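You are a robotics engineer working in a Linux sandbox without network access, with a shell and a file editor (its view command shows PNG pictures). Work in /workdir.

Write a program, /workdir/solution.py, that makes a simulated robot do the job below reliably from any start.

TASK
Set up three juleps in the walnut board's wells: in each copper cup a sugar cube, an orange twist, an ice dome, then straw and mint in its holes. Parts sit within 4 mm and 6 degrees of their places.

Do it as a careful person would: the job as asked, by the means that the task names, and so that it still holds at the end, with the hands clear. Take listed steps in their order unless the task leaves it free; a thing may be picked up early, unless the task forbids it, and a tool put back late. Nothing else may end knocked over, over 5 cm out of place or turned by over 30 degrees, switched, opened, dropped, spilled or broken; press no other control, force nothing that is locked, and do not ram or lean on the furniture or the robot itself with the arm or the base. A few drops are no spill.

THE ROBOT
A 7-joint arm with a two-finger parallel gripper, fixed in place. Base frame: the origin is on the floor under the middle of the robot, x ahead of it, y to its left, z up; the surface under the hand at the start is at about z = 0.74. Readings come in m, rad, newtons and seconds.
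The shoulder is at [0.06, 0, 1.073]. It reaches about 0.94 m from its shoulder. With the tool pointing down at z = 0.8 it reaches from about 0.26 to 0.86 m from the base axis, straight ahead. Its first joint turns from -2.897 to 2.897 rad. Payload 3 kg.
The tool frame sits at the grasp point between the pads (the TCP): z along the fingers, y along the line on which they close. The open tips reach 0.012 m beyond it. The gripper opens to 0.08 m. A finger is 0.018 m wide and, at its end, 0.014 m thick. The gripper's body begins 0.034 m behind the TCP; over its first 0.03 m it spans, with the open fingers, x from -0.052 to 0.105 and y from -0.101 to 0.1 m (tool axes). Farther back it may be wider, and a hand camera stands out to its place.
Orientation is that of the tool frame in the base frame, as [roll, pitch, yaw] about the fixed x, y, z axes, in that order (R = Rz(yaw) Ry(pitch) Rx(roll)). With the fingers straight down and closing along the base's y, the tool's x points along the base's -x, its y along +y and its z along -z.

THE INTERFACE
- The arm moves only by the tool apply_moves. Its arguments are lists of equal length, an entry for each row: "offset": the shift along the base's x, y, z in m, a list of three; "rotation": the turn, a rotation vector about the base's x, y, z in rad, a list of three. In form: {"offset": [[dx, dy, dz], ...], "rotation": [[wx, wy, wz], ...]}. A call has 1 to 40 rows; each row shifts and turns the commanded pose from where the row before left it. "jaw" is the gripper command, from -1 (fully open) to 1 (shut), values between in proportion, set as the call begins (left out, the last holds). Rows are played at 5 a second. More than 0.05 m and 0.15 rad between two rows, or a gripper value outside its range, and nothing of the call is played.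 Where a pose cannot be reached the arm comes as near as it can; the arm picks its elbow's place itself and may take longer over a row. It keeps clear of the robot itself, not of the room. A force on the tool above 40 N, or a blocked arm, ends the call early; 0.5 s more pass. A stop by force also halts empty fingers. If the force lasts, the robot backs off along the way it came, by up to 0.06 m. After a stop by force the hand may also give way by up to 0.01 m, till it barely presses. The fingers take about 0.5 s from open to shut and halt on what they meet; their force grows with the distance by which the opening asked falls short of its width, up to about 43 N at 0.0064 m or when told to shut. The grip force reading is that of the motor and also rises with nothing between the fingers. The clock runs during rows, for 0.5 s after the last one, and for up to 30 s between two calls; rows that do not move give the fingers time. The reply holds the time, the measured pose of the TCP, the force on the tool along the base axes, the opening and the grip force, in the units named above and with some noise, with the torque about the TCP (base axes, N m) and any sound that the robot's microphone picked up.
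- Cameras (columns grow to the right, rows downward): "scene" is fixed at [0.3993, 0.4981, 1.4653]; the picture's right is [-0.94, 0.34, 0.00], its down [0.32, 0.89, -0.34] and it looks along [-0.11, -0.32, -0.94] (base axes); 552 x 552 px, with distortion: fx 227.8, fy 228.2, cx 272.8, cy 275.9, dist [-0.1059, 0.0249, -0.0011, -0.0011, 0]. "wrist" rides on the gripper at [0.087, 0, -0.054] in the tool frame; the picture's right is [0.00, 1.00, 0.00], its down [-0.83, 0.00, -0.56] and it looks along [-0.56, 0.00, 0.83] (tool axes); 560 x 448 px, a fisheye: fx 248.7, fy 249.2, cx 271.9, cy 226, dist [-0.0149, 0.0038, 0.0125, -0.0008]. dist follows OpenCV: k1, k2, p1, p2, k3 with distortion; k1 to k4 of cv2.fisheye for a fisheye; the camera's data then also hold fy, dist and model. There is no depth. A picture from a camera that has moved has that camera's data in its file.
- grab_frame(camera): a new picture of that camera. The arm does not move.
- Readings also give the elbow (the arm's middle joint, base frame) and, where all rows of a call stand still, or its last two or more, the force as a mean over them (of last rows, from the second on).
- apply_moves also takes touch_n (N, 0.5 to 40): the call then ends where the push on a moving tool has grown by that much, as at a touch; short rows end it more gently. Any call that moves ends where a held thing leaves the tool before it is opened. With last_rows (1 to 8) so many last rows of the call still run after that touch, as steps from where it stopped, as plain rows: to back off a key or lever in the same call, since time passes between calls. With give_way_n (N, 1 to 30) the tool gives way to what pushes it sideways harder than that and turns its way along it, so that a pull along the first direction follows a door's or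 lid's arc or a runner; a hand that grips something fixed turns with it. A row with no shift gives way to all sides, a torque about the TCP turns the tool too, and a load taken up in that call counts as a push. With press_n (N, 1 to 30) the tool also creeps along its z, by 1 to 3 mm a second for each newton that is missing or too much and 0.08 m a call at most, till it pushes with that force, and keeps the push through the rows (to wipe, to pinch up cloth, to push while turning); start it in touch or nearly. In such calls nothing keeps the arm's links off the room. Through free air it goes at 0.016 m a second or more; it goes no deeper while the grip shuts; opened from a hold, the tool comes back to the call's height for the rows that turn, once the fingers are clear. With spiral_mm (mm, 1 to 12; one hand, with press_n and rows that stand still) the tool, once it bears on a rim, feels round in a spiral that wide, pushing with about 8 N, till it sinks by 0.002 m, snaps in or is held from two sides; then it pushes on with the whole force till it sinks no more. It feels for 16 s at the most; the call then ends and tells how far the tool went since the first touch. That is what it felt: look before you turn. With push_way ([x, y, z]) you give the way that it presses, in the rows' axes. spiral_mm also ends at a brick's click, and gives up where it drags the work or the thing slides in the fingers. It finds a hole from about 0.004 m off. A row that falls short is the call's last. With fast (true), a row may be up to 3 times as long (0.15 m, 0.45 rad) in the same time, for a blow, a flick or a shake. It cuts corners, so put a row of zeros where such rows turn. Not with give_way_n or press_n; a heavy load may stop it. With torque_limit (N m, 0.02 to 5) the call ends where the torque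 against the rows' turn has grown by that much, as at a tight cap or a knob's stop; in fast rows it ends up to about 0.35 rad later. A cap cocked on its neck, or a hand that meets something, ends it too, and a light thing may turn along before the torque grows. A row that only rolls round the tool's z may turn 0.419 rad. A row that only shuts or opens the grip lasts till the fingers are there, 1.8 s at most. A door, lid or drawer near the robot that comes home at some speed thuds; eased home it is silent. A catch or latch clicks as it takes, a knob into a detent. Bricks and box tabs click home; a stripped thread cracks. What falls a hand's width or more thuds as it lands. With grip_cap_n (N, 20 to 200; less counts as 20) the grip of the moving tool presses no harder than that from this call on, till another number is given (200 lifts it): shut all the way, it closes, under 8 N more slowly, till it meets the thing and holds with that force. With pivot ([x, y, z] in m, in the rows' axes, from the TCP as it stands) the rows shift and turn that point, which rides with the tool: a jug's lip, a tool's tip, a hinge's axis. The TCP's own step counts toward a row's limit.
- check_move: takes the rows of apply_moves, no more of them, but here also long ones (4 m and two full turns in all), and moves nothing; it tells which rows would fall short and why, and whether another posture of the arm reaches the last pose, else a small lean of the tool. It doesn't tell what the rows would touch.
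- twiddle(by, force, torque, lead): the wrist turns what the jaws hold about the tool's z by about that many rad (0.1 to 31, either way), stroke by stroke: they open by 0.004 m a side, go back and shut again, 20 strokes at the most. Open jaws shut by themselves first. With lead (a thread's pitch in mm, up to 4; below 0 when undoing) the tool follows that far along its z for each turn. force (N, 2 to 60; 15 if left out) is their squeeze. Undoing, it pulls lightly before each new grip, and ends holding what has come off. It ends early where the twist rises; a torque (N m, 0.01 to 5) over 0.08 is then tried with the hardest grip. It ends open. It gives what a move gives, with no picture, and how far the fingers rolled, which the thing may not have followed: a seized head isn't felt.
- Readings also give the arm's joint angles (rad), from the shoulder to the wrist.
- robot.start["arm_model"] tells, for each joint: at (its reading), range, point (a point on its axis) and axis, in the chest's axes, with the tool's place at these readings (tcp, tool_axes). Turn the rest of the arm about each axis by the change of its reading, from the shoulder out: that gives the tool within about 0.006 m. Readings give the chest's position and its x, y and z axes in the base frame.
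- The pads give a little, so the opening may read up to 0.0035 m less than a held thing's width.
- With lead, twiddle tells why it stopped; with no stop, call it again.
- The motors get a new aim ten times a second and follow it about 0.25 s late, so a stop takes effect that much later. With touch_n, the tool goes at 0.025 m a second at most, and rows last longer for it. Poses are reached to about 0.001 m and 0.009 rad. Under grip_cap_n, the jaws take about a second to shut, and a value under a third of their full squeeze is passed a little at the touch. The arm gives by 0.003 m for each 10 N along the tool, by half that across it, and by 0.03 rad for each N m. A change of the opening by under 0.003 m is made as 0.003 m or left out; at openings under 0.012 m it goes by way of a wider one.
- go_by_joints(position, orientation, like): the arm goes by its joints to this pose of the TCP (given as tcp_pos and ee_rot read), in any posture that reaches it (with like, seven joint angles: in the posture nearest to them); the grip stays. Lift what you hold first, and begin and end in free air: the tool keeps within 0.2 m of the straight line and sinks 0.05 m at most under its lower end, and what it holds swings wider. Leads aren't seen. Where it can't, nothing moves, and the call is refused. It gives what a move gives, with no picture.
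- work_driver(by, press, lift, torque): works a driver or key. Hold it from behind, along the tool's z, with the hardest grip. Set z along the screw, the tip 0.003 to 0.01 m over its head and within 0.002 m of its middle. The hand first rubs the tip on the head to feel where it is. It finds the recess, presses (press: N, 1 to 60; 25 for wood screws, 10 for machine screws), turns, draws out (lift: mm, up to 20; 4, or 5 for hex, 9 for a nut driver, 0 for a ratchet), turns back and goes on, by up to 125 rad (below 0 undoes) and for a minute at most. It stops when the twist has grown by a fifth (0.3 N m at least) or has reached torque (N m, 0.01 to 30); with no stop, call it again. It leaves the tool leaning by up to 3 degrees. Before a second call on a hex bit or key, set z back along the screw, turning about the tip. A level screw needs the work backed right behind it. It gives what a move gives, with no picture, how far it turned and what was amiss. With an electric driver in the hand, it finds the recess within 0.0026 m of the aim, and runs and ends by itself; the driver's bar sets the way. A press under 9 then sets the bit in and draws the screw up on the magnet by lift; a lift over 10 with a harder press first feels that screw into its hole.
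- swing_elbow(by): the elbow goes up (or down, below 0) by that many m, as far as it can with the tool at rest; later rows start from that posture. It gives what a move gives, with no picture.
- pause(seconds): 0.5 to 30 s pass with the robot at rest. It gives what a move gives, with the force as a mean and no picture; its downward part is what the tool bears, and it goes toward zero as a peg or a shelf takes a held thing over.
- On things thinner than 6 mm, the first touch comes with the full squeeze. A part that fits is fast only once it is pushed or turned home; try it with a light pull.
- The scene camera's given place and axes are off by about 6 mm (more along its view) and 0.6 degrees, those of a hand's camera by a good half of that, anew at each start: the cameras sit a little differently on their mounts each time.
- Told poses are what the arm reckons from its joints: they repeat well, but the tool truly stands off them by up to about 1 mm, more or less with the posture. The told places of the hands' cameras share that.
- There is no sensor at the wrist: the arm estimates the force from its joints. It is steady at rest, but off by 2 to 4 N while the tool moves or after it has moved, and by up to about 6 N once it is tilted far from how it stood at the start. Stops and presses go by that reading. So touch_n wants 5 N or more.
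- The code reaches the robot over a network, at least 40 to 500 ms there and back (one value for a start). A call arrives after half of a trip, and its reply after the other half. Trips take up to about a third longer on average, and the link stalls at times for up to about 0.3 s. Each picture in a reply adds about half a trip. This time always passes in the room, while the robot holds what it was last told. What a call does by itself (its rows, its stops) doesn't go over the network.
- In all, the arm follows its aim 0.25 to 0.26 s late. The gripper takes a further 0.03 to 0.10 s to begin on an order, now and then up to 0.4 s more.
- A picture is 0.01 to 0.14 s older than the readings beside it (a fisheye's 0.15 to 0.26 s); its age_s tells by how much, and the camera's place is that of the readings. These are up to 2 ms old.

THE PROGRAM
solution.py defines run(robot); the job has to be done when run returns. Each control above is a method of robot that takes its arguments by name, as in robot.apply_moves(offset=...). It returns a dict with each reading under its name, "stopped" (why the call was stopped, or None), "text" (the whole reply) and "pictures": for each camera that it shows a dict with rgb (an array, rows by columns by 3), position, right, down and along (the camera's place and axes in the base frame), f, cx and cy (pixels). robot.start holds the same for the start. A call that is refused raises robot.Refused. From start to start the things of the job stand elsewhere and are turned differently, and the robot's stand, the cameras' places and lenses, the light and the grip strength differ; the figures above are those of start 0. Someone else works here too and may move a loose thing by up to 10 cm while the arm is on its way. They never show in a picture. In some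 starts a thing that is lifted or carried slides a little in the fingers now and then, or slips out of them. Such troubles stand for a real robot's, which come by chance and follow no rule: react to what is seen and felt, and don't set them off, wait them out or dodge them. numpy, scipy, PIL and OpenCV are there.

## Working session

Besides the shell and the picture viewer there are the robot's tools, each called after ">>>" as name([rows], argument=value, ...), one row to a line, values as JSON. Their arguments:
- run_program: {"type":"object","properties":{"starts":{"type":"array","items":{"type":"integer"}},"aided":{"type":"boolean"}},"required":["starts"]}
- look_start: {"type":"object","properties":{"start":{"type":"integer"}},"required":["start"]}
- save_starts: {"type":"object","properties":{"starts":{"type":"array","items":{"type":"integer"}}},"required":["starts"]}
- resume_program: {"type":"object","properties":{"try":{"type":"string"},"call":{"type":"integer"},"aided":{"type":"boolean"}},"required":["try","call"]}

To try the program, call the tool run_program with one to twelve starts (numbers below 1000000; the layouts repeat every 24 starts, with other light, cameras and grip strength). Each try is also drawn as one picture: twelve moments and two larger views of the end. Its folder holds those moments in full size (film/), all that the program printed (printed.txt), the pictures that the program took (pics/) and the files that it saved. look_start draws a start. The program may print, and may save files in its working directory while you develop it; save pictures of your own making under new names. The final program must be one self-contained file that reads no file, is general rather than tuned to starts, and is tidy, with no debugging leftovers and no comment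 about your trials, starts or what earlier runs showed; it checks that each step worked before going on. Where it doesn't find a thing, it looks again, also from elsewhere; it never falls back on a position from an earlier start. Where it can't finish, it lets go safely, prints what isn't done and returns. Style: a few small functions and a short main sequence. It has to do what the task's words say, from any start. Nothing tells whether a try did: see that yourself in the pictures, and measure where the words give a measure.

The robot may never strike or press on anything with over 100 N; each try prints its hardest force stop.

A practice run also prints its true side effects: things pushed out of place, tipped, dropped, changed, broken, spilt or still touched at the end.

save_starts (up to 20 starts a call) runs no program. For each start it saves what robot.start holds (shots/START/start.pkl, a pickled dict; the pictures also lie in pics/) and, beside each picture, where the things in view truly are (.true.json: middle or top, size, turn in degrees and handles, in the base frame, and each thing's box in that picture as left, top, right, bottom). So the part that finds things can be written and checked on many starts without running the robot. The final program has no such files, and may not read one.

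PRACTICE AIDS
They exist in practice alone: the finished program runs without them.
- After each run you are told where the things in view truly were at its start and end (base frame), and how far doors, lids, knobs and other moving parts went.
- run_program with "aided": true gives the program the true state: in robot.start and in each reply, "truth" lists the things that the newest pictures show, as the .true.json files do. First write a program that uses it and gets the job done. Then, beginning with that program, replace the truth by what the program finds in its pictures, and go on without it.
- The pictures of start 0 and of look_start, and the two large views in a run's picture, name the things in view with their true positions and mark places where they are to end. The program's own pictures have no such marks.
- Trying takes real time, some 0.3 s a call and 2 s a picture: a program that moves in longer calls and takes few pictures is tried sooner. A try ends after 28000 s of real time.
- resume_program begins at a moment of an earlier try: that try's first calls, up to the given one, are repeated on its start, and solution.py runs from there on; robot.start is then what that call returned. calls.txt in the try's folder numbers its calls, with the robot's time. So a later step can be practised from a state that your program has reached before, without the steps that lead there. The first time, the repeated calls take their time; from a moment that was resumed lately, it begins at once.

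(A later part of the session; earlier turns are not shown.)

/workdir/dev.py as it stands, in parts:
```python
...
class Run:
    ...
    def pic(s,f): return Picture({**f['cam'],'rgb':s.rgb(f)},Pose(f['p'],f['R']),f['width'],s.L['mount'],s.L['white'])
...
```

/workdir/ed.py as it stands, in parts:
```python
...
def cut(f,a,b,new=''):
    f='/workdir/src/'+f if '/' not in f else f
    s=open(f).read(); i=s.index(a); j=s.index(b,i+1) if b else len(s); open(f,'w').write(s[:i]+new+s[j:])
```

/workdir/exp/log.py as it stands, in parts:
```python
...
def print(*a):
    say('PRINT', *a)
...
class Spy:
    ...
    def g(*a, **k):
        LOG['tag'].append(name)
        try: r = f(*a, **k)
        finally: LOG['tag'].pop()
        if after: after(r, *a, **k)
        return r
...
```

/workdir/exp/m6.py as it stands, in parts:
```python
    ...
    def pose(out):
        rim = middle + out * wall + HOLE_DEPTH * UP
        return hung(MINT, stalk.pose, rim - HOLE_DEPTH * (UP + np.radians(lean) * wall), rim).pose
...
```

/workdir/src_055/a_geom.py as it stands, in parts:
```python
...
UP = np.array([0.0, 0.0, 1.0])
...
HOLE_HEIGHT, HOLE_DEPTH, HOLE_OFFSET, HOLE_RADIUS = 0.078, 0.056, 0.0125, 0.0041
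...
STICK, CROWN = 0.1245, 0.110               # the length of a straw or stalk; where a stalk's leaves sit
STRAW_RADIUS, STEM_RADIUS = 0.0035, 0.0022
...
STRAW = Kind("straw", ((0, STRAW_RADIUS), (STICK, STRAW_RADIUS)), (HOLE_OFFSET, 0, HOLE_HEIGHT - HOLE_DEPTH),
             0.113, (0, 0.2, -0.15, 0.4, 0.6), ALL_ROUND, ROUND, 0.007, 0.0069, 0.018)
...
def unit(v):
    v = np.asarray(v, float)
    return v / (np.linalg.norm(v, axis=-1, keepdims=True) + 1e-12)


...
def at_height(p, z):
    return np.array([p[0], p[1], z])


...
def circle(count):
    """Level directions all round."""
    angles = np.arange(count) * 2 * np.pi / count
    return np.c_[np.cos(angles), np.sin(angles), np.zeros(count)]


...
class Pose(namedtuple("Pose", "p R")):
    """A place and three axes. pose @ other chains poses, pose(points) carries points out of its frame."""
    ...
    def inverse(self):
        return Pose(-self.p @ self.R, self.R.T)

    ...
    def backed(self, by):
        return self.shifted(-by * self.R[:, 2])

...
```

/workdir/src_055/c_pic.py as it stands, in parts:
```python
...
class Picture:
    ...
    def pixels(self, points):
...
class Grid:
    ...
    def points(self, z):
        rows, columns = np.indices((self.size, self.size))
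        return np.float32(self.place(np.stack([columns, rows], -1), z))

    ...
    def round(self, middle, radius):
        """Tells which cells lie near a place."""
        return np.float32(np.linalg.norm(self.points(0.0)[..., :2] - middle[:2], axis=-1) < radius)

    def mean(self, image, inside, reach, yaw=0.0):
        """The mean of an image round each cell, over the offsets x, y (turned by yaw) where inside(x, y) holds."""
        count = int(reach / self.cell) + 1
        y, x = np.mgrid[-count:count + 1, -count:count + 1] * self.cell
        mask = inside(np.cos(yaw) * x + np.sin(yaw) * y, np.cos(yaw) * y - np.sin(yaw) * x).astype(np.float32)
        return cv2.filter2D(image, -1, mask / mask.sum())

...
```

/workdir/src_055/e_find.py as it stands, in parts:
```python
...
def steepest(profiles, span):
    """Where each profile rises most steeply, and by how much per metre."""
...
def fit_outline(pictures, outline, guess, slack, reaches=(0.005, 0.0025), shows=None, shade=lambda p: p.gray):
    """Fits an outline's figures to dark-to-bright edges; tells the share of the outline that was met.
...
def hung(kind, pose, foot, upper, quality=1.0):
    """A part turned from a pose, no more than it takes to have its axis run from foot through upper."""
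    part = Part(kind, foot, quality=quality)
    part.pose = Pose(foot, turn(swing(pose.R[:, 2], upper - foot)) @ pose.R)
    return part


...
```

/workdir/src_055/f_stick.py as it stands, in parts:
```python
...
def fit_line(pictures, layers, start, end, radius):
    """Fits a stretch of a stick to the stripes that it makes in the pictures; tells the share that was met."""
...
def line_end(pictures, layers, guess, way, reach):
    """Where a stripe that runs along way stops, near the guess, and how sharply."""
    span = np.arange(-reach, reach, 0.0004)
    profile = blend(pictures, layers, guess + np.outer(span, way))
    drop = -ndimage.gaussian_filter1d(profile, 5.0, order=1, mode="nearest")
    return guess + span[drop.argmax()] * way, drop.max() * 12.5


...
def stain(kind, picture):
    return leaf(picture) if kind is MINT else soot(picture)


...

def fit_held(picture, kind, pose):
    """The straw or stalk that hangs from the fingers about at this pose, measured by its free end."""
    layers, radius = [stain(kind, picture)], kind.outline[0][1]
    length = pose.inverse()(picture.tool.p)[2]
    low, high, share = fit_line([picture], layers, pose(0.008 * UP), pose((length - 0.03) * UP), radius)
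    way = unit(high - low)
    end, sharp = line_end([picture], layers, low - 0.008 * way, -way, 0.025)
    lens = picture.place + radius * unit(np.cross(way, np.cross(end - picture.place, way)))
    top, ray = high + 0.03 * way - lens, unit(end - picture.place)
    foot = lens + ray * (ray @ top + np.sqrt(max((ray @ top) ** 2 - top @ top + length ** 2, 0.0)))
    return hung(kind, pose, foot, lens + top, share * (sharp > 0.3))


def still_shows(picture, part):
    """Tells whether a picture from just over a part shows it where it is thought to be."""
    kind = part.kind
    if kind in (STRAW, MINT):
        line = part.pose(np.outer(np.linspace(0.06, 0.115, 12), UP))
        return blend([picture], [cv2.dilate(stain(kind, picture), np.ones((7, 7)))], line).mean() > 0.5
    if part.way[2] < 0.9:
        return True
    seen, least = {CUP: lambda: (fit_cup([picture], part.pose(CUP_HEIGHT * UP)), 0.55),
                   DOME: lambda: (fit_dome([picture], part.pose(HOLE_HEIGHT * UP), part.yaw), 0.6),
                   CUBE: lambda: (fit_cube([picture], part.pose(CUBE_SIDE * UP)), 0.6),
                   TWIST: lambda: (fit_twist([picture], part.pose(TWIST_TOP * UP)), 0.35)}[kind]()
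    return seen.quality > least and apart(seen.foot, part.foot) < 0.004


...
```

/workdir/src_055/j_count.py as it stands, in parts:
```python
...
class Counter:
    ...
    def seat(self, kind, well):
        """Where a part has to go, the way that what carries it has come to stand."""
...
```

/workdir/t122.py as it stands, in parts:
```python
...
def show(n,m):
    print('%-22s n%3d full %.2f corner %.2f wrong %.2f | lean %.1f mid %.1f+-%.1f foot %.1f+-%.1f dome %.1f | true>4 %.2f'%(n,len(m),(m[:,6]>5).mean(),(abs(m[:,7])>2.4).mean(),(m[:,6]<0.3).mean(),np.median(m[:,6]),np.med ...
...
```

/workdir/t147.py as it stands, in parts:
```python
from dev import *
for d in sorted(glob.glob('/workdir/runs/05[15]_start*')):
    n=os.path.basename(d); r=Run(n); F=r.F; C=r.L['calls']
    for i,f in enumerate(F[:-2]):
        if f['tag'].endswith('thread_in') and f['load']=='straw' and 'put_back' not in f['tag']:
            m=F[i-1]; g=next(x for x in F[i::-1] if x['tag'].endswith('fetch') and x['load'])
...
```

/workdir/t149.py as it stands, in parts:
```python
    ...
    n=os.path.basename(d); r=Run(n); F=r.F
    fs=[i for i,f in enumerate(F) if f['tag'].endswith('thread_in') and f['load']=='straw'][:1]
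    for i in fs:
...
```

View /workdir/v/a.png

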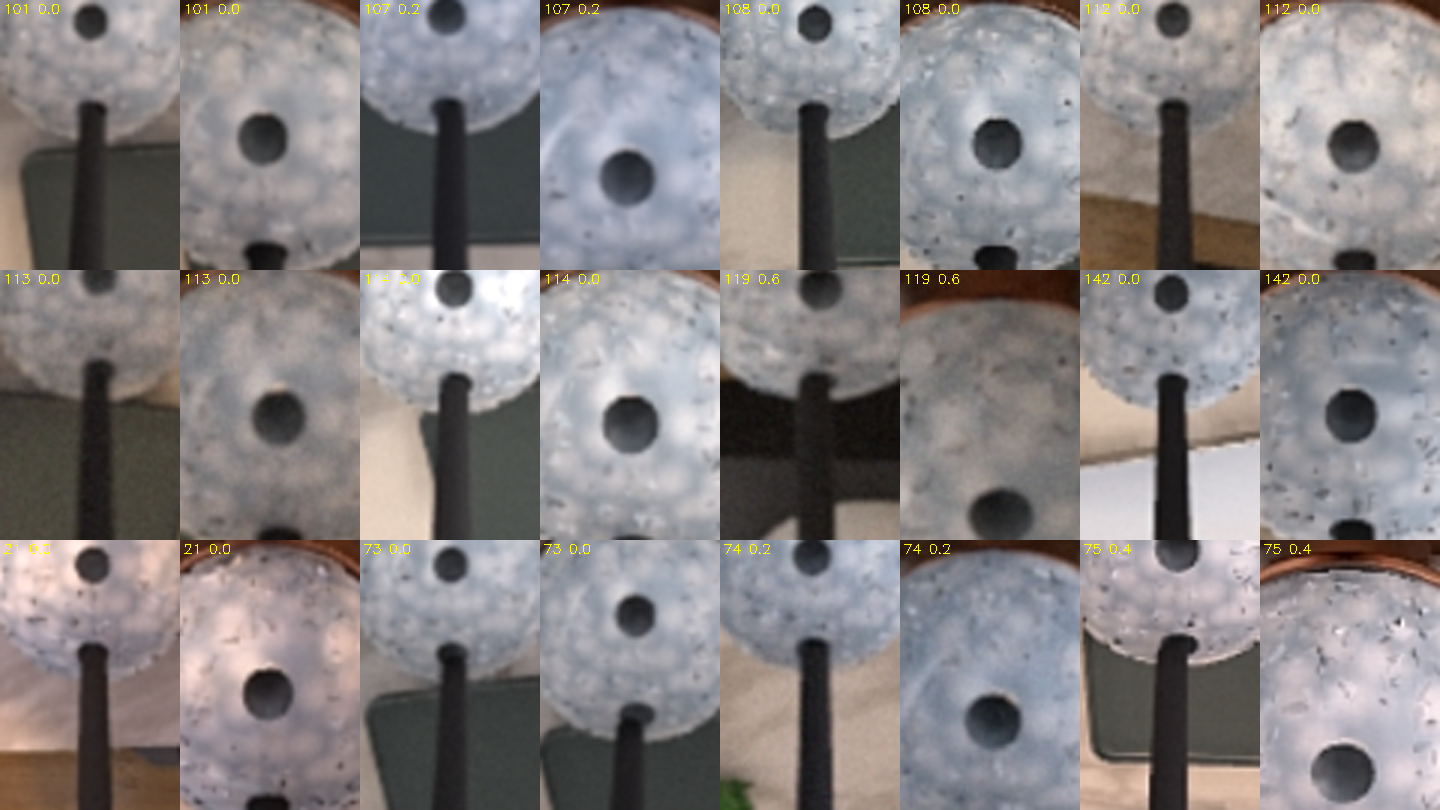

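```bash
cd /workdir && cat src/e_find.py src/f_peek.py
```

```text
# ------------------------------------------------------------------ finding things by their edges

def steepest(profiles, span):
    """Where each profile rises most steeply, and by how much per metre."""
    slope = ndimage.gaussian_filter1d(profiles, 1.5, order=1, mode="nearest") / (span[1] - span[0])
    rows, best = np.arange(len(slope)), np.clip(slope.argmax(1), 1, len(span) - 2)
    before, top, after = slope[rows, best - 1], slope[rows, best], slope[rows, best + 1]
    shift = np.clip(0.5 * (before - after) / np.minimum(before - 2 * top + after, -1e-9), -1, 1)
    return span[best] + shift * (span[1] - span[0]), top


def fit_outline(pictures, outline, guess, slack, reaches=(0.005, 0.0025), shows=None, shade=lambda p: p.gray):
    """Fits an outline's figures to dark-to-bright edges; tells the share of the outline that was met.

    outline(figures) gives level edges as points, each with the direction to its brighter side.
    """
    figures = guess = np.array(guess, float)
    slack = np.array(slack)
    for reach in reaches:
        points, normals = outline(figures)
        span, marks = np.linspace(-reach, reach, 21), []
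        for picture in pictures:
            pixels, weight = picture.view_of(points[:, None] + span[:, None] * normals[:, None])
            offset, rise = steepest(picture.at(shade(picture), pixels), span)
            weight = weight.min(1) * (shows(picture, points, normals) if shows else 1.0)
            marks += [np.c_[np.arange(len(points)), np.tile(picture.place, (len(points), 1)),
                            points + offset[:, None] * normals, weight, rise][weight > 0]]
        marks = np.vstack(marks)
        if len(marks) < 12:
            return guess, 0.0
        index, lens, spot, clear = marks[:, 0].astype(int), marks[:, 1:4], marks[:, 4:7], ramp(marks[:, 8], 4, 20)
        weight = marks[:, 7] / marks[:, 7].max()

        def gaps(figures):
            points, normals = (part[index] for part in outline(figures))
            met = lens + (spot - lens) * ((points[:, 2] - lens[:, 2]) / (spot[:, 2] - lens[:, 2]))[:, None]
            return ((met - points) * normals).sum(1) / 0.0005

        def misfit(figures):
            gap = gaps(figures)
            return np.r_[np.sqrt(weight * clear) * gap / (1 + gap ** 2) ** 0.35, (figures - guess) / slack]

        figures = least_squares(misfit, figures, x_scale=slack, max_nfev=30).x
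    return figures, np.average(clear * (np.abs(gaps(figures)) < 2), weights=weight)


def rectangle(half_length, half_width, step):
    """Points round a rectangle, short of its corners, with their outward directions."""
    points, normals = [], []
    for side in (-1, 1):
        for t in np.linspace(-0.75, 0.75, max(int(1.5 * half_length / step), 5)):
            points.append([t * half_length, side * half_width, 0.0])
            normals.append([0.0, side, 0.0])
        for t in np.linspace(-0.75, 0.75, max(int(1.5 * half_width / step), 5)):
            points.append([side * half_length, t * half_width, 0.0])
            normals.append([side, 0.0, 0.0])
    return np.array(points), np.array(normals)


def far_side(picture, points, normals):
    """Tells which edges of a top face stand free against what lies behind them."""
    return ((points - picture.place) * normals).sum(1) > 0.0


def fit_board(pictures, middle, yaw):
    points, normals = rectangle(*BOARD_SIZE[:2], 0.004)
    sides, ways = len(points), circle(36)
    points = np.vstack([points] + [ways * WELL_RADIUS + [k * WELL_PITCH, 0, 0] for k in (-1, 0, 1)])
    normals = np.vstack([normals, ways, ways, ways])
    well = np.arange(len(points)) >= sides

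    def outline(f):
        grown = points + normals * np.where(well, f[4], f[3])[:, None]
        return grown @ turn(f[2] * UP).T + [f[0], f[1], COUNTER + BOARD_SIZE[2]], normals @ turn(f[2] * UP).T

    f, share = fit_outline(pictures, outline, [*middle[:2], yaw, 0, 0], [0.01, 0.01, 0.1, 1e-4, 1e-4],
                           (0.008, 0.004, 0.0025), lambda *edge: far_side(*edge) | well)
    return Part(BOARD, at_height(f, COUNTER), f[2], quality=share)


def find_boards(pictures, middle, reach):
    grid, (length, width, height) = Grid(middle, reach + BOARD_SIZE[0], 0.003), BOARD_SIZE
    walnut = blend(pictures, (ramp(p.red, 0.07, 0.15) * ramp(p.light, -0.15, -0.35) * ramp(p.blue, -0.42, -0.28)
                              for p in pictures), grid.points(COUNTER + height))
    score, middle, yaw = grid.best(
        lambda yaw: 3 * grid.box(walnut, yaw, length, width) - 2 * grid.box(walnut, yaw, length + 0.01, width + 0.01),
        np.radians(np.arange(0, 180, 2)), COUNTER)
    return sure([fit_board(pictures, middle, yaw)] if score > 0.6 else [], 0.35)


def sure(parts, least):
    """The parts that were seen well enough, the best first, each once."""
    kept = []
    for part in sorted(parts, key=lambda part: -part.quality):
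        if part.quality >= least and all(np.linalg.norm(part.middle - other.middle) > 0.008 for other in kept):
            kept.append(part)
    return kept


def fit_cup(pictures, rim):
    ways = circle(48)
    f, share = fit_outline(pictures, lambda f: (f[:3] + ways * f[3], ways), [*rim, CUP_MOUTH],
                           [0.01, 0.01, 0.002, 0.0003])
    foot = f[:3] - CUP_HEIGHT * UP
    return Part(CUP, at_height(foot, COUNTER) if foot[2] < COUNTER + 0.003 else foot, quality=share)


def find_cups(pictures, middle, reach, floor=COUNTER):
    grid = Grid(middle, reach + 0.035, 0.002)
    inside = blend(pictures, (ramp(p.light, -0.7, -1.4) * ramp(p.red - p.blue, 0.0, 0.2) for p in pictures),
                   grid.points(floor + CUP_HEIGHT))
    score = grid.ring(inside, 0.019, 0.026) - grid.ring(inside, 0.030, 0.035)
    return sure([fit_cup(pictures, rim) for rim in grid.peaks(score, 0.3, 0.03, floor + CUP_HEIGHT)], 0.5)


def fit_near_arc(picture, middle, radius, reach, shade):
    """The middle of a level circle whose side towards the camera shows, and the share of that side that was met."""
    ways = circle(72)
    ways = ways[ways @ unit(at_height(picture.place - middle, 0.0)) > 0.35]
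    f, share = fit_outline([picture], lambda f: (at_height(f, middle[2]) + ways * f[2], ways), [*middle[:2], radius],
                           [0.01, 0.01, 0.0001], (reach, 0.004, 0.0025), shade=shade)
    return at_height(f, middle[2]), share


def fit_held_cup(picture, pose):
    """The cup that hangs from the fingers about at this pose, measured by the edge of its foot against marble."""
    edge, share = fit_near_arc(picture, pose(0.0025 * UP), CUP_FOOT, 0.014, lambda p: 0.5 * ramp(p.red - p.blue, 0.45, 0.05))
    return hung(CUP, pose, edge - 0.0025 * pose.R[:, 2], pose(CUP.grip * UP), share)


def fit_well(picture, seat):
    """The seat in a well, measured by the edge of its mouth if that shows clearly."""
    mouth, share = fit_near_arc(picture, seat(WELL_DEPTH * UP), WELL_RADIUS, 0.005, lambda p: 0.5 * p.light)
    return Pose(mouth - WELL_DEPTH * UP, seat.R) if share > 0.6 else seat


def hung(kind, pose, foot, upper, quality=1.0):
    """A part turned from a pose, no more than it takes to have its axis run from foot through upper."""
    part = Part(kind, foot, quality=quality)
    part.pose = Pose(foot, turn(swing(pose.R[:, 2], upper - foot)) @ pose.R)
    return part


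def fit_dome(pictures, middle, yaw):
    ways, side = np.tile(circle(20), (2, 1)), np.repeat([-1.0, 1.0], 20)
    slope = np.outer(0.45 * side * ways[:, 0], UP)

    def outline(f):
        points = np.outer(side * HOLE_OFFSET, [1, 0, 0]) + (ways - slope) * f[4]
        return points @ turn(f[3] * UP).T + f[:3], ways @ turn(f[3] * UP).T

    f, share = fit_outline(pictures, outline, [*middle, yaw, HOLE_RADIUS], [0.005, 0.005, 0.002, 0.3, 0.0003],
                           (0.003, 0.002))
    return Part(DOME, f[:3] - HOLE_HEIGHT * UP, f[3], quality=share)


def find_domes(pictures, middle, reach, floor=COUNTER + FLOOR):
    grid, z = Grid(middle, reach + 0.022, 0.0012), floor + HOLE_HEIGHT
    gray, cool = cv2.split(blend(pictures, (np.dstack([p.gray, p.blue - p.red]) for p in pictures), grid.points(z)))
    around = grid.ring(gray, 0.006, 0.009)
    score = (1 - grid.ring(gray, 0.0, 0.0035) / (around + 0.05)) * ramp(around, 0.35, 0.6)
    holes = grid.peaks(score * ramp(grid.ring(cool, 0.006, 0.009), 0.02, 0.1), 0.15, 0.006, z)
    return sure([fit_dome(pictures, (a + b) / 2, bearing(b - a)) for i, a in enumerate(holes) for b in holes[:i]
                 if abs(apart(a, b) - 2 * HOLE_OFFSET) < 0.004], 0.7)


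def fit_cube(pictures, top):
    grid, half = Grid(top, 0.02, 0.0005), CUBE_SIDE / 2
    gray, near = blend(pictures, (p.gray for p in pictures), grid.points(top[2])), grid.round(top, 0.005)
    _, top, yaw = grid.best(lambda yaw: grid.box(gray, yaw, half, half) - grid.box(gray, yaw, 0.01, 0.01) + near,
                            np.radians(np.arange(0, 90, 5)), top[2])
    points, normals = rectangle(half, half, 0.001)

    def outline(f):
        return (points + normals * f[4]) @ turn(f[3] * UP).T + f[:3], -normals @ turn(f[3] * UP).T

    f, share = fit_outline(pictures, outline, [*top, yaw, 0.0], [0.003, 0.003, 0.0005, 0.2, 0.0003], (0.002, 0.0015),
                           lambda picture, points, normals: np.where(far_side(picture, points, -normals), 1.0, 0.3))
    return Part(CUBE, f[:3] - CUBE_SIDE * UP, f[3], quality=share)


def find_cubes(pictures, middle, reach, floor=COUNTER + FLOOR):
    grid = Grid(middle, reach + 0.017, 0.0012)
    white = blend(pictures, (np.minimum(p.gray, 1.1) * ramp(p.red - p.blue, 0.3, 0.15) for p in pictures),
                  grid.points(floor + CUBE_SIDE))
    score = grid.ring(white, 0.0, 0.006) - grid.ring(white, 0.012, 0.017)
    return sure([fit_cube(pictures, top) for top in grid.peaks(score, 0.25, 0.008, floor + CUBE_SIDE)], 0.72)


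def peel(picture):
    return ramp(picture.red, 0.15, 0.4) * ramp(picture.blue, -0.15, -0.5)


def fit_twist(pictures, top):
    """A twist by the two turns of its peel. They look the same from either end."""
    grid = Grid(top, 0.022, 0.0005)
    orange = blend(pictures, (peel(p) * np.minimum(p.gray / 0.5, 1.2) for p in pictures), grid.points(top[2]))
    near = grid.round(top, 0.006)

    def bands(x, y):
        return (abs(y) < 0.0075) & (abs(abs(x + 0.21 * y) - 0.005) < 0.0042)

    def beside(x, y):
        return (abs(y) < 0.011) & (abs(x + 0.21 * y) < 0.013) & ~bands(x, y)

    score, top, yaw = grid.best(
        lambda yaw: grid.mean(orange, bands, 0.015, yaw) - grid.mean(orange, beside, 0.019, yaw) + near,
        np.radians(np.arange(0, 180, 2)), top[2])
    return Part(TWIST, top - TWIST_TOP * UP, yaw, quality=score - 1)


def find_twists(pictures, middle, reach, floor=COUNTER + FLOOR):
    grid = Grid(middle, reach + 0.018, 0.0012)
    orange = blend(pictures, map(peel, pictures), grid.points(floor + TWIST_TOP))
    score = grid.ring(orange, 0.0, 0.007) - 1.5 * grid.ring(orange, 0.014, 0.018)
    return sure([fit_twist(pictures, top) for top in grid.peaks(score, 0.5, 0.008, floor + TWIST_TOP)], 0.45)


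# ------------------------------------------------------------------ looking into a cup

# Places and directions on a cup's floor are complex numbers. An edge model lists places, heights and normals.

def cube_edges():
    points, normals = rectangle(CUBE_SIDE / 2, CUBE_SIDE / 2, 0.001)
    return points @ [1, 1j, 0], np.full(len(points), CUBE_SIDE), normals @ [1, 1j, 0]


def twist_edges(roll=0.0):
    """The edges of the coiled peel that show from above, when it has rolled this far round its axis."""
    radius, pitch, band, first, last = 0.0072, 0.00925, 0.0074, -0.1, 12.1

    def along(angle):
        return pitch * (angle - (first + last) / 2) / (2 * np.pi)

    rim, flat, across = np.arange(first, last, 0.14), np.arange(-1, 6) * np.pi - roll, np.linspace(-0.35, 0.35, 6) * band
    lines = np.r_[first, last, flat[(flat > first + 0.3) & (flat < last - 0.3)]]
    rim = rim[np.abs(np.sin(rim + roll)) > 0.55]
    angle = np.r_[rim, rim, np.repeat(lines, len(across))]
    x = along(angle) + np.r_[np.repeat([-band / 2, band / 2], len(rim)), np.tile(across, len(lines))]
    normals = np.r_[np.tile(radius * np.sin(rim + roll) + 0.5j * pitch / np.pi, 2), np.full(len(lines) * len(across), 1j)]
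    above = np.arange(3)[:, None] * 2 * np.pi + (-angle - roll) % (2 * np.pi) - roll
    hidden = ((above > first) & (above < last) & (np.abs(along(above) - x) < band / 2 + 0.001)).any(0)
    shown = ~hidden | (np.sin(angle + roll) > -0.15)
    return ((x + 1j * radius * np.cos(angle + roll))[shown], radius * (1 + np.sin(angle + roll))[shown],
            (normals / np.abs(normals))[shown])


class Peek:
    """A cup's floor as one picture shows it: the edges on it with their doubled angles, and how grey it is."""

    def __init__(self, picture, floor):
        self.grid, self.lens = Grid(np.zeros(2), 0.033, 0.0003), floor.inverse()(picture.place)
        pixels = picture.pixels(floor(self.grid.points(0.0)))
        tones = cv2.remap(np.float32(picture.rgb), pixels, None, cv2.INTER_CUBIC) @ [[1, 6, 0], [1, -6, -6], [1, 0, 6]]
        dx, dy = (ndimage.gaussian_filter(tones, (1.1, 1.1, 0), order=order) for order in ((0, 1, 0), (1, 0, 0)))
        edges = ((dx + 1j * dy) ** 2).sum(2)
        edges /= ndimage.gaussian_filter(np.abs(edges), 5) + 2 * np.median(np.abs(edges)) + 1e-6
        grey = ramp(ndimage.gaussian_filter(picture.at(picture.red, pixels), 2), 0.3, 0.05)
        self.layers = np.float32(np.dstack([edges.real, edges.imag, grey]))

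    def at(self, places, heights):
        lens = complex(*self.lens[:2])
        seen = lens + (places - lens) * self.lens[2] / (self.lens[2] - heights)
        return Picture.at(self.layers, self.grid.cells(np.stack([seen.real, seen.imag], -1)))

    def score(self, model, places, yaws, grey):
        """How well an edge model fits at these places and yaws, with a weight for being greyer than what is round it."""
        points, heights, normals = model
        turned = np.exp(1j * yaws)[:, None]
        found, wanted = self.at(places[:, None] + turned * points, heights), (turned * normals) ** 2
        inner, outer = (self.at(places[:, None] + turned * points[::4] * scale, heights[::4])[..., 2].mean(1)
                        for scale in (0.65, 1.3))
        return (np.sqrt(np.maximum(found[..., 0] * wanted.real + found[..., 1] * wanted.imag, 0.0)).mean(1)
                + grey * (inner - 0.5 * outer - 1))


def match(peeks, model, grey):
    """The best score of an edge model on a cup's floor, with its place and yaw."""
    steps, around = np.arange(-0.018, 0.0181, 0.001), np.array(list(product((-1, 0, 1), repeat=3)))
    places, yaws = (grid.ravel() for grid in np.meshgrid(steps + 1j * steps[:, None], np.arange(-7, 8) * 0.12))
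    inside = np.abs(places[:, None] + np.exp(1j * yaws)[:, None] * model[0][::5]).max(1) < CUP_INSIDE + 0.003
    places, yaws = places[inside], yaws[inside]
    for step in (0.5, 0.3, 0.2, 0.12, 0.07, 0.0):
        scores = np.mean([peek.score(model, places, yaws, grey) for peek in peeks], axis=0)
        top = np.argsort(-scores)[:int(60 * step) + 1]
        places = (places[top, None] + 0.001 * step * (around @ [1, 1j, 0])).ravel()
        yaws = (yaws[top, None] + 0.1 * step * around[:, 2]).ravel()
    return scores.max(), places[0], yaws[0]


def fit_in_cup(kind, pictures, floor):
    """The cube or twist that lies on a cup's floor."""
    model, grey = (cube_edges(), 0.5) if kind is CUBE else (twist_edges(), 0.0)
    score, place, yaw = match([Peek(picture, floor) for picture in pictures], model, grey)
    return Part(kind, floor([place.real, place.imag, 0.0]), bearing(floor.R[:, 0]) + yaw, quality=score)
```

```bash
cd /workdir && cat > t150.py <<'E'
from dev import *
def edge_along(picture, points, way, reach):
    span=np.arange(-reach,reach,0.0002)
    prof=picture.at(picture.gray,picture.pixels(points[:,None]+span[:,None]*way)).mean(0)
    return span,prof
def fit_near_hole(p,dome):
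    best=[]
    for side in (-1,1):
        ways=circle(20); slope=np.outer(0.45*side*ways[:,0],UP)
        def outline(f):
            return dome((ways-slope)*HOLE_RADIUS+[side*HOLE_OFFSET,0,HOLE_HEIGHT])+[f[0],f[1],0], ways@dome.R.T
        best.append(fit_outline([p],outline,[0,0],[0.005,0.005],(0.004,0.002)))
    return best
for d in sorted(glob.glob('/workdir/runs/05[15]_start*')):
    n=os.path.basename(d); r=Run(n); F=r.F; C=r.L['calls']
    for i,f in enumerate(F[:-2]):
        if f['tag'].endswith('thread_in') and f['load']=='straw' and 'put_back' not in f['tag'] and ('straw',f['step'][1]) in r.L['seats']:
            m=F[i-1]; g=next(x for x in F[i::-1] if x['tag'].endswith('fetch') and x['load'])
            h0,h1=Pose(*g['held']),Pose(*f['held'])
            pm=r.pic(m); pose=pm.tool@h0
            way=pose.R[:,2]; away=-unit(np.cross(way,np.cross(pm.place-pose.p,way)))
            top=pose(STICK*UP)+STRAW_RADIUS*away
            span,prof=edge_along(pm,top+np.outer([-0.001,0,0.001],pm.tool.R[:,1]),way,0.012)
            at,rise=steepest(np.log(prof[None]+0.05),span)
            q=Pose(f['p'],f['R'])@h1; mid=q(STICK/2*UP)
            ts=[t for t in f['truth'] if t['name'].endswith('straw') and np.linalg.norm(np.array(t['centre'])-mid)<0.03]
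            back=-unit(at_height(f['R'][:,0],0)); A=np.array([back,np.cross(UP,back),UP])
            stop=any(c['stopped'] for c in C[f['call']:F[i+1]['call']])
            p=r.pic(f); seat=Pose(*r.L['seats'][('straw',f['step'][1])]); dome=Pose(seat(-np.array(STRAW.seat)),seat.R)
            h=fit_near_hole(p,dome)[0]
            print(n[:3],n[9:],f['call'],'t%.1f'%np.arccos(-f['R'][2,2]),'moved',(A@f['R']@(h1.p-h0.p)*1e3).round(1)[:2],'top %.1f (%.0f)'%(at[0]*1e3,rise[0]),'true',(A@(np.array(ts[0]['centre'])-mid)*1e3).round(1) if ts else '-','hole',(A[:2,:2]@h[0]*1e3).round(1),'%.1f'%h[1],'STOP' if stop else '')
E
python3 t150.py
```

```text
051 112 705 t0.0 moved [ 1.3 -0.3] top 0.7 (2004) true [-2.1 -0.2  1.4] hole [ 0.8 -0. ] 1.0 
051 112 761 t0.0 moved [ 0.5 -0.1] top 11.2 (671) true - hole [ 0.3 -0.1] 1.0 
051 112 819 t0.0 moved [ 0.3 -0.1] top 11.5 (575) true [-2.2  0.7  0.2] hole [ 0.3 -0.4] 1.0 
051 113 889 t0.0 moved [0.  0.3] top -1.7 (2035) true [ 0.   0.2 -1.3] hole [-0.2  1. ] 1.0 
051 113 949 t0.0 moved [0.8 0.1] top -0.2 (1866) true - hole [-0.5  0.4] 1.0 
051 113 1006 t0.0 moved [-0.1  0.2] top -2.1 (1945) true [-0.3  0.2 -6.1] hole [-0.6  0.3] 1.0 
051 114 799 t0.0 moved [-2.3  0. ] top -6.8 (2108) true [ 0.9 -0.  -7.4] hole [-0.   0.5] 1.0 STOP
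051 114 810 t0.0 moved [ 2.4 -0.1] top -0.5 (2096) true [-1.1  0.1 -1.1] hole [0.2 0.2] 1.0 
051 114 864 t0.0 moved [1.3 0.1] top 0.4 (2004) true [-0.2 -0.5  0. ] hole [ 0.3 -0.2] 1.0 
051 114 924 t0.0 moved [-0.7  0.1] top -4.5 (1864) true - hole [-0.3  0.3] 1.0 STOP
051 114 942 t0.1 moved [ 4.7 -0.3] top -10.7 (117) true - hole [0.8 0.2] 1.0 
051 115 1062 t0.0 moved [1.  0.1] top 1.0 (593) true [ 0.3 -0.3  0.8] hole [-0.1 -0.3] 1.0 
051 115 1135 t0.0 moved [0.6 0.2] top 0.0 (1479) true [ 0.4  0.3 -0. ] hole [-0.2  0.6] 1.0 
051 115 1200 t0.0 moved [ 0.4 -0. ] top -2.3 (2031) true [ 0.5  0.4 -2.9] hole [-0.   0.4] 1.0 
051 116 853 t0.4 moved [ 2.1 -0.1] top 1.0 (1368) true [-0.5 -0.1  0.3] hole [0.2 0.1] 1.0 
051 116 908 t0.4 moved [ 1.8 -0.3] top 0.4 (1393) true [-0.7  0.1 -0. ] hole [0.5 0.2] 1.0 
051 116 978 t0.6 moved [ 1.2 -0.2] top 1.9 (1733) true - hole [0. 0.] 1.0 
051 118 1094 t0.0 moved [ 0.5 -0.5] top -0.2 (2484) true [0.8 0.1 0.1] hole [ 0.4 -0.2] 1.0 
051 118 1148 t0.0 moved [ 1.4 -0.6] top 0.2 (2449) true [ 0.6 -0.  -0.4] hole [0.5 0. ] 1.0 
051 118 1204 t0.2 moved [0.3 0.1] top 0.0 (1705) true [-0.5 -0.   0.6] hole [-0.1 -0. ] 1.0 
051 119 1828 t0.6 moved [1.1 0.3] top 1.2 (1512) true [-0.8  0.3  1.2] hole [1.6 0.5] 1.0 STOP
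051 119 1841 t0.6 moved [6.1 0.8] top 7.4 (1272) true [-3.1 -0.1  7.9] hole [1.4 0.3] 1.0 STOP
051 119 1863 t0.4 moved [28.2  1.6] top -2.8 (312) true [ 0.5 -0.3 18.3] hole [0.5 0.5] 1.0 
051 119 1997 t0.6 moved [2.5 0.6] top 0.9 (1426) true - hole [1.3 0.8] 1.0 
051 131 737 t0.2 moved [-1.1  0. ] top -3.8 (2092) true [ 0.9 -0.2 -5. ] hole [0.8 0.1] 1.0 
051 131 812 t0.2 moved [0.1 0.1] top -0.8 (1822) true [ 0.4  0.1 -0. ] hole [0.4 0.1] 1.0 
051 131 876 t0.2 moved [0.6 0. ] top -0.7 (1631) true - hole [ 0.4 -0.2] 1.0 
055 101 705 t0.0 moved [ 1.1 -0.3] top -0.5 (1569) true [ 0.7 -0.1 -0.2] hole [-0.1 -0. ] 1.0 
055 101 755 t0.0 moved [1.3 0.3] top 0.7 (1471) true [ 0.2 -0.2 -0.2] hole [-0.1 -0.2] 1.0 
055 101 831 t0.0 moved [0.7 0.1] top 0.4 (1416) true [ 0.2 -0.3  0.6] hole [-0.1  0.3] 1.0 
055 107 870 t0.2 moved [ 0.1 -0.1] top -0.1 (1767) true [-0.3  0.1 -1.8] hole [ 0.3 -0.7] 1.0 
055 107 936 t0.2 moved [-4.  -0.2] top -6.7 (1858) true [ 3.3  0.4 -6.3] hole [ 0.7 -0.6] 1.0 STOP
055 107 952 t0.2 moved [1.  0.2] top -9.8 (121) true [  2.6   0.1 -12.5] hole [ 2.4 -0.6] 1.0 
055 108 907 t0.0 moved [ 0.3 -0.2] top -1.6 (2751) true [ 0.1 -0.6 -3.7] hole [ 0.3 -0.6] 1.0 
055 108 979 t0.0 moved [ 1.6 -0.3] top 1.0 (2397) true [-0.8  0.2  0. ] hole [ 0.5 -0.4] 1.0 
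055 108 1041 t0.0 moved [1.9 0.1] top 1.6 (2321) true [-0.9 -0.3  0.3] hole [ 0.3 -0.3] 1.0 
055 112 774 t0.0 moved [ 1.3 -0.7] top 11.0 (890) true [-1.7  0.5  1.6] hole [ 0.1 -0.6] 1.0 
055 112 842 t0.0 moved [ 0.1 -0.3] top -2.3 (1870) true - hole [1.  0.2] 1.0 
055 112 895 t0.0 moved [-2.3 -0.3] top -7.2 (1772) true [-1.9  0.6 -5.4] hole [ 0.7 -0.4] 1.0 
055 113 827 t0.0 moved [ 0.6 -0.1] top 0.1 (1698) true [-0.7  1.   0.6] hole [-0.2  0.9] 1.0 
055 113 889 t0.0 moved [-0.1  0.3] top -0.3 (1838) true - hole [-1.2 -0.1] 1.0 
055 113 939 t0.0 moved [-0.1  0.2] top -0.9 (1887) true [-0.1 -0.4 -0.6] hole [-0.8  0.3] 1.0 
055 114 814 t0.0 moved [0.7 0.2] top 0.4 (2054) true - hole [ 0.4 -0.2] 1.0 
055 114 887 t0.0 moved [ 0.4 -0.2] top -5.5 (1553) true [ 1.1  0.2 -5.7] hole [0.8 0.1] 1.0 
055 114 971 t0.0 moved [ 1.1 -0.3] top -0.0 (1949) true [-0.6  0.1 -0.7] hole [-0.1  0.3] 1.0 
055 119 1925 t0.6 moved [2.5 0.4] top 0.7 (1721) true - hole [1.1 0.9] 1.0 
055 119 2055 t0.6 moved [0.4 0.7] top -0.0 (1961) true [-0.7 -0.5  0.2] hole [-0.9  0.9] 1.0 
055 119 2204 t0.2 moved [-3.1  0.2] top -6.2 (1548) true [ 0.9 -0.5 -6.7] hole [0.8 0. ] 1.0 STOP
055 142 1015 t0.0 moved [0.5 0.1] top 0.9 (2327) true - hole [ 0.3 -0.1] 1.0 
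055 142 1066 t0.0 moved [1.2 0.2] top -0.1 (2391) true [-0.9 -0.2 -0.7] hole [ 0.5 -0.3] 1.0 
055 142 1131 t0.2 moved [ 0.3 -0.2] top -0.6 (2125) true [ 0.4  0.8 -1.8] hole [-0.4 -0.2] 1.0 
055 21 955 t0.0 moved [0.5 0.1] top -0.9 (2057) true [ 0.1  0.9 -1.7] hole [ 0.6 -0.3] 1.0 
055 21 1013 t0.0 moved [-1.2  0.1] top -3.9 (1922) true [ 0.3  1.1 -5.2] hole [ 0.2 -0.5] 1.0 STOP
055 21 1024 t0.1 moved [ 5.9 -0.2] top -11.3 (88) true [-0.9  1.  -2.1] hole [-0.9  0.5] 1.0 
055 21 1098 t0.0 moved [1.9 0.1] top 0.8 (2280) true - hole [ 1.1 -0.2] 1.0 STOP
055 21 1109 t0.0 moved [2.  0.2] top -10.1 (160) true - hole [-1.1 -0.1] 1.0 STOP
055 21 1120 t0.0 moved [0.2 0.1] top -8.2 (160) true - hole [-1.  -0.3] 1.0 
055 73 840 t0.0 moved [-2.5 -0.1] top -6.9 (1866) true [ 1.7  0.3 -6.4] hole [0.7 0.5] 1.0 STOP
055 73 852 t0.0 moved [ 4.4 -0.2] top -11.6 (92) true [ 0.4  0.4 -4.3] hole [1.3 1.3] 1.0 
055 73 903 t0.0 moved [ 0.8 -0.1] top 0.8 (2129) true [-1.  -0.1  0.5] hole [0.1 0. ] 1.0 
055 73 1011 t0.0 moved [-0.4 -0.1] top -2.7 (1533) true - hole [-0.1 -0.1] 1.0 
055 74 798 t0.2 moved [ 1.  -0.1] top 0.4 (1614) true [0.  0.3 0.6] hole [0.4 0.1] 1.0 
055 74 894 t0.2 moved [-0.3  0.2] top -1.3 (1855) true [ 0.1 -0.6 -2.2] hole [0.4 0.2] 1.0 
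055 74 986 t0.2 moved [-1.   0.3] top -2.9 (1762) true - hole [0.3 0.1] 1.0 
055 75 840 t0.4 moved [-2.6 -0.1] top -3.4 (2420) true [ 2.   0.4 -5.1] hole [ 1.1 -0.1] 1.0 
055 75 913 t0.6 moved [ 4.  -0.3] top 2.1 (2693) true - hole [ 1.5 -0.3] 1.0 
055 75 1017 t0.6 moved [ 1.4 -0.3] top 0.4 (2506) true [-1.1  0.  -1.7] hole [ 0.1 -0.3] 1.0 
```

```bash
cd /workdir && cat ed.py; cat > e1.py <<'E'
from ed import *
cut('src/f_stick.py','def fit_held(picture, kind, pose):','def still_shows','''def straw_end(picture, guess, way, reach):
    """How far beyond the guess a straw that runs along way ends, and how sharply that end stands out."""
    span = np.linspace(-reach, reach, 61)
    pixels = picture.pixels(guess + np.outer([-0.001, 0, 0.001], picture.tool.R[:, 1])[:, None] + np.outer(span, way))
    gray = picture.at(picture.gray, pixels).mean(0, keepdims=True)
    return steepest(gray, span)[0][0], steepest(np.log(gray + 0.05), span)[1][0]


def slide_of(picture, pose):
    """How far a straw that was held at this pose has slid up between the fingers, or None where that doesn't show."""
    top, way = pose(STICK * UP), pose.R[:, 2]
    slide, sharp = straw_end(picture, top + STRAW_RADIUS * unit(np.cross(way, np.cross(way, picture.place - top))), way, 0.012)
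    return slide if sharp > 800 else None


def fit_held(picture, kind, pose):
    """The straw or stalk that hangs from the fingers about at this pose, measured by its free end."""
    layers, radius = [stain(kind, picture)], kind.outline[0][1]
    slide = slide_of(picture, pose) if kind is STRAW else 0.0
    pose = pose.backed(-(slide or 0.0))
    length = pose.inverse()(picture.tool.p)[2]
    low, high, share = fit_line([picture], layers, pose(0.008 * UP), pose((length - 0.03) * UP), radius)
    way = unit(high - low)
    end, sharp = line_end([picture], layers, low - 0.008 * way, -way, 0.025)
    if kind is STRAW:
        end = end - way * straw_end(picture, end, -way, 0.02)[0]
    lens = picture.place + radius * unit(np.cross(way, np.cross(end - picture.place, way)))
    top, ray = high + 0.03 * way - lens, unit(end - picture.place)
    foot = lens + ray * (ray @ top + np.sqrt(max((ray @ top) ** 2 - top @ top + length ** 2, 0.0)))
    return hung(kind, pose, foot, lens + top, share * (sharp > 0.3) * (slide is not None))


''')
E
python3 e1.py; cat > t151.py <<'E'
from dev import *
R=[]
for d in sorted(glob.glob('/workdir/runs/05[15]_start*')):
    n=os.path.basename(d); r=Run(n); F=r.F; C=r.L['calls']
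    for i,f in enumerate(F[:-2]):
        if f['tag'].endswith('measure_load') and f['load']=='straw' and F[i-1]['tag'].endswith('fetch'):
            pm=r.pic(f); pose=pm.tool@Pose(*f['held'])
            s=fit_held(pm,STRAW,pose)
            top, way = pose(STICK * UP), pose.R[:, 2]
            sl=straw_end(pm, top + STRAW_RADIUS * unit(np.cross(way, np.cross(way, pm.place - top))), way, 0.012)
            ts=[t for t in f['truth'] if t['name'].endswith('straw') and np.linalg.norm(np.array(t['centre'])-s.middle)<0.03]
            back=-unit(at_height(f['R'][:,0],0)); A=np.array([back,np.cross(UP,back),UP])
            mv=A@(s.foot-pose.p)*1e3; tr=A@(np.array(ts[0]['centre'])-s.middle)*1e3 if ts else np.full(3,np.nan)
            if s.quality>0.65: R.append(np.r_[mv,tr,np.arccos(-f['R'][2,2])])
            if s.quality<0.65 or abs(mv[0])>1.2 or sl[1]<1000: print(n[:3],n[9:],f['call'],'t%.1f'%np.arccos(-f['R'][2,2]),mv.round(1),tr.round(1),'q %.2f'%s.quality,'%.1f %.0f'%(sl[0]*1e3,sl[1]))
R=np.array(R); print(len(R),np.nanmean(R,0),np.nanstd(R,0)); print(np.nanmean(R[R[:,6]>0.3],0))
E
python3 t151.py
```

```text
def sub(f,a,b,n=1):
    f='/workdir/src/'+f if '/' not in f else f
    s=open(f).read(); assert a in s,(f,a); open(f,'w').write(s.replace(a,b,n))
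def cut(f,a,b,new=''):
    f='/workdir/src/'+f if '/' not in f else f
    s=open(f).read(); i=s.index(a); j=s.index(b,i+1) if b else len(s); open(f,'w').write(s[:i]+new+s[j:])
051 112 757 t0.0 [-0.  -0.1 -0. ] [nan nan nan] q 0.00 11.3 447
051 112 815 t0.0 [0.1 0.  0. ] [-1.7 -0.2  0.5] q 0.00 11.6 418
051 114 920 t0.0 [ 1.3 -0.  -4.3] [nan nan nan] q 1.00 -4.3 1166
051 115 1058 t0.0 [0.6 0.2 0. ] [-0.4 -0.5  0.6] q 0.00 9.0 410
051 115 1131 t0.0 [0.1 0.4 0.2] [ 0.5 -0.4 -0.3] q 1.00 0.2 985
051 116 849 t0.4 [1.1 0.  1.3] [0.2 0.2 0.1] q 1.00 1.3 933
051 116 904 t0.4 [ 1.1 -0.2  0.7] [-0.4 -0.2 -0.7] q 1.00 0.7 906
055 101 827 t0.0 [-0.1  0.2  0.8] [-0.1 -0.5 -0.6] q 1.00 0.8 955
055 112 770 t0.0 [ 0.8 -0.5 -0. ] [-1.6  0.9  0.5] q 0.00 11.2 583
055 114 883 t0.0 [ 2.5 -0.4 -5.2] [ 0.2 -0.4 -1.2] q 1.00 -5.2 1046
055 74 794 t0.2 [ 0.2 -0.1  0.8] [ 0.8 -0.1 -0.2] q 1.00 0.8 897
055 75 909 t0.6 [-1.3 -0.1  2.3] [nan nan nan] q 1.00 2.2 1458
54 [ 0.35  0.01 -0.78  0.   -0.   -0.35  0.14] [0.67 0.3  2.4  0.74 0.39 0.63 0.21]
[ 0.02  0.12  0.83  0.22 -0.07 -0.66  0.54]
```

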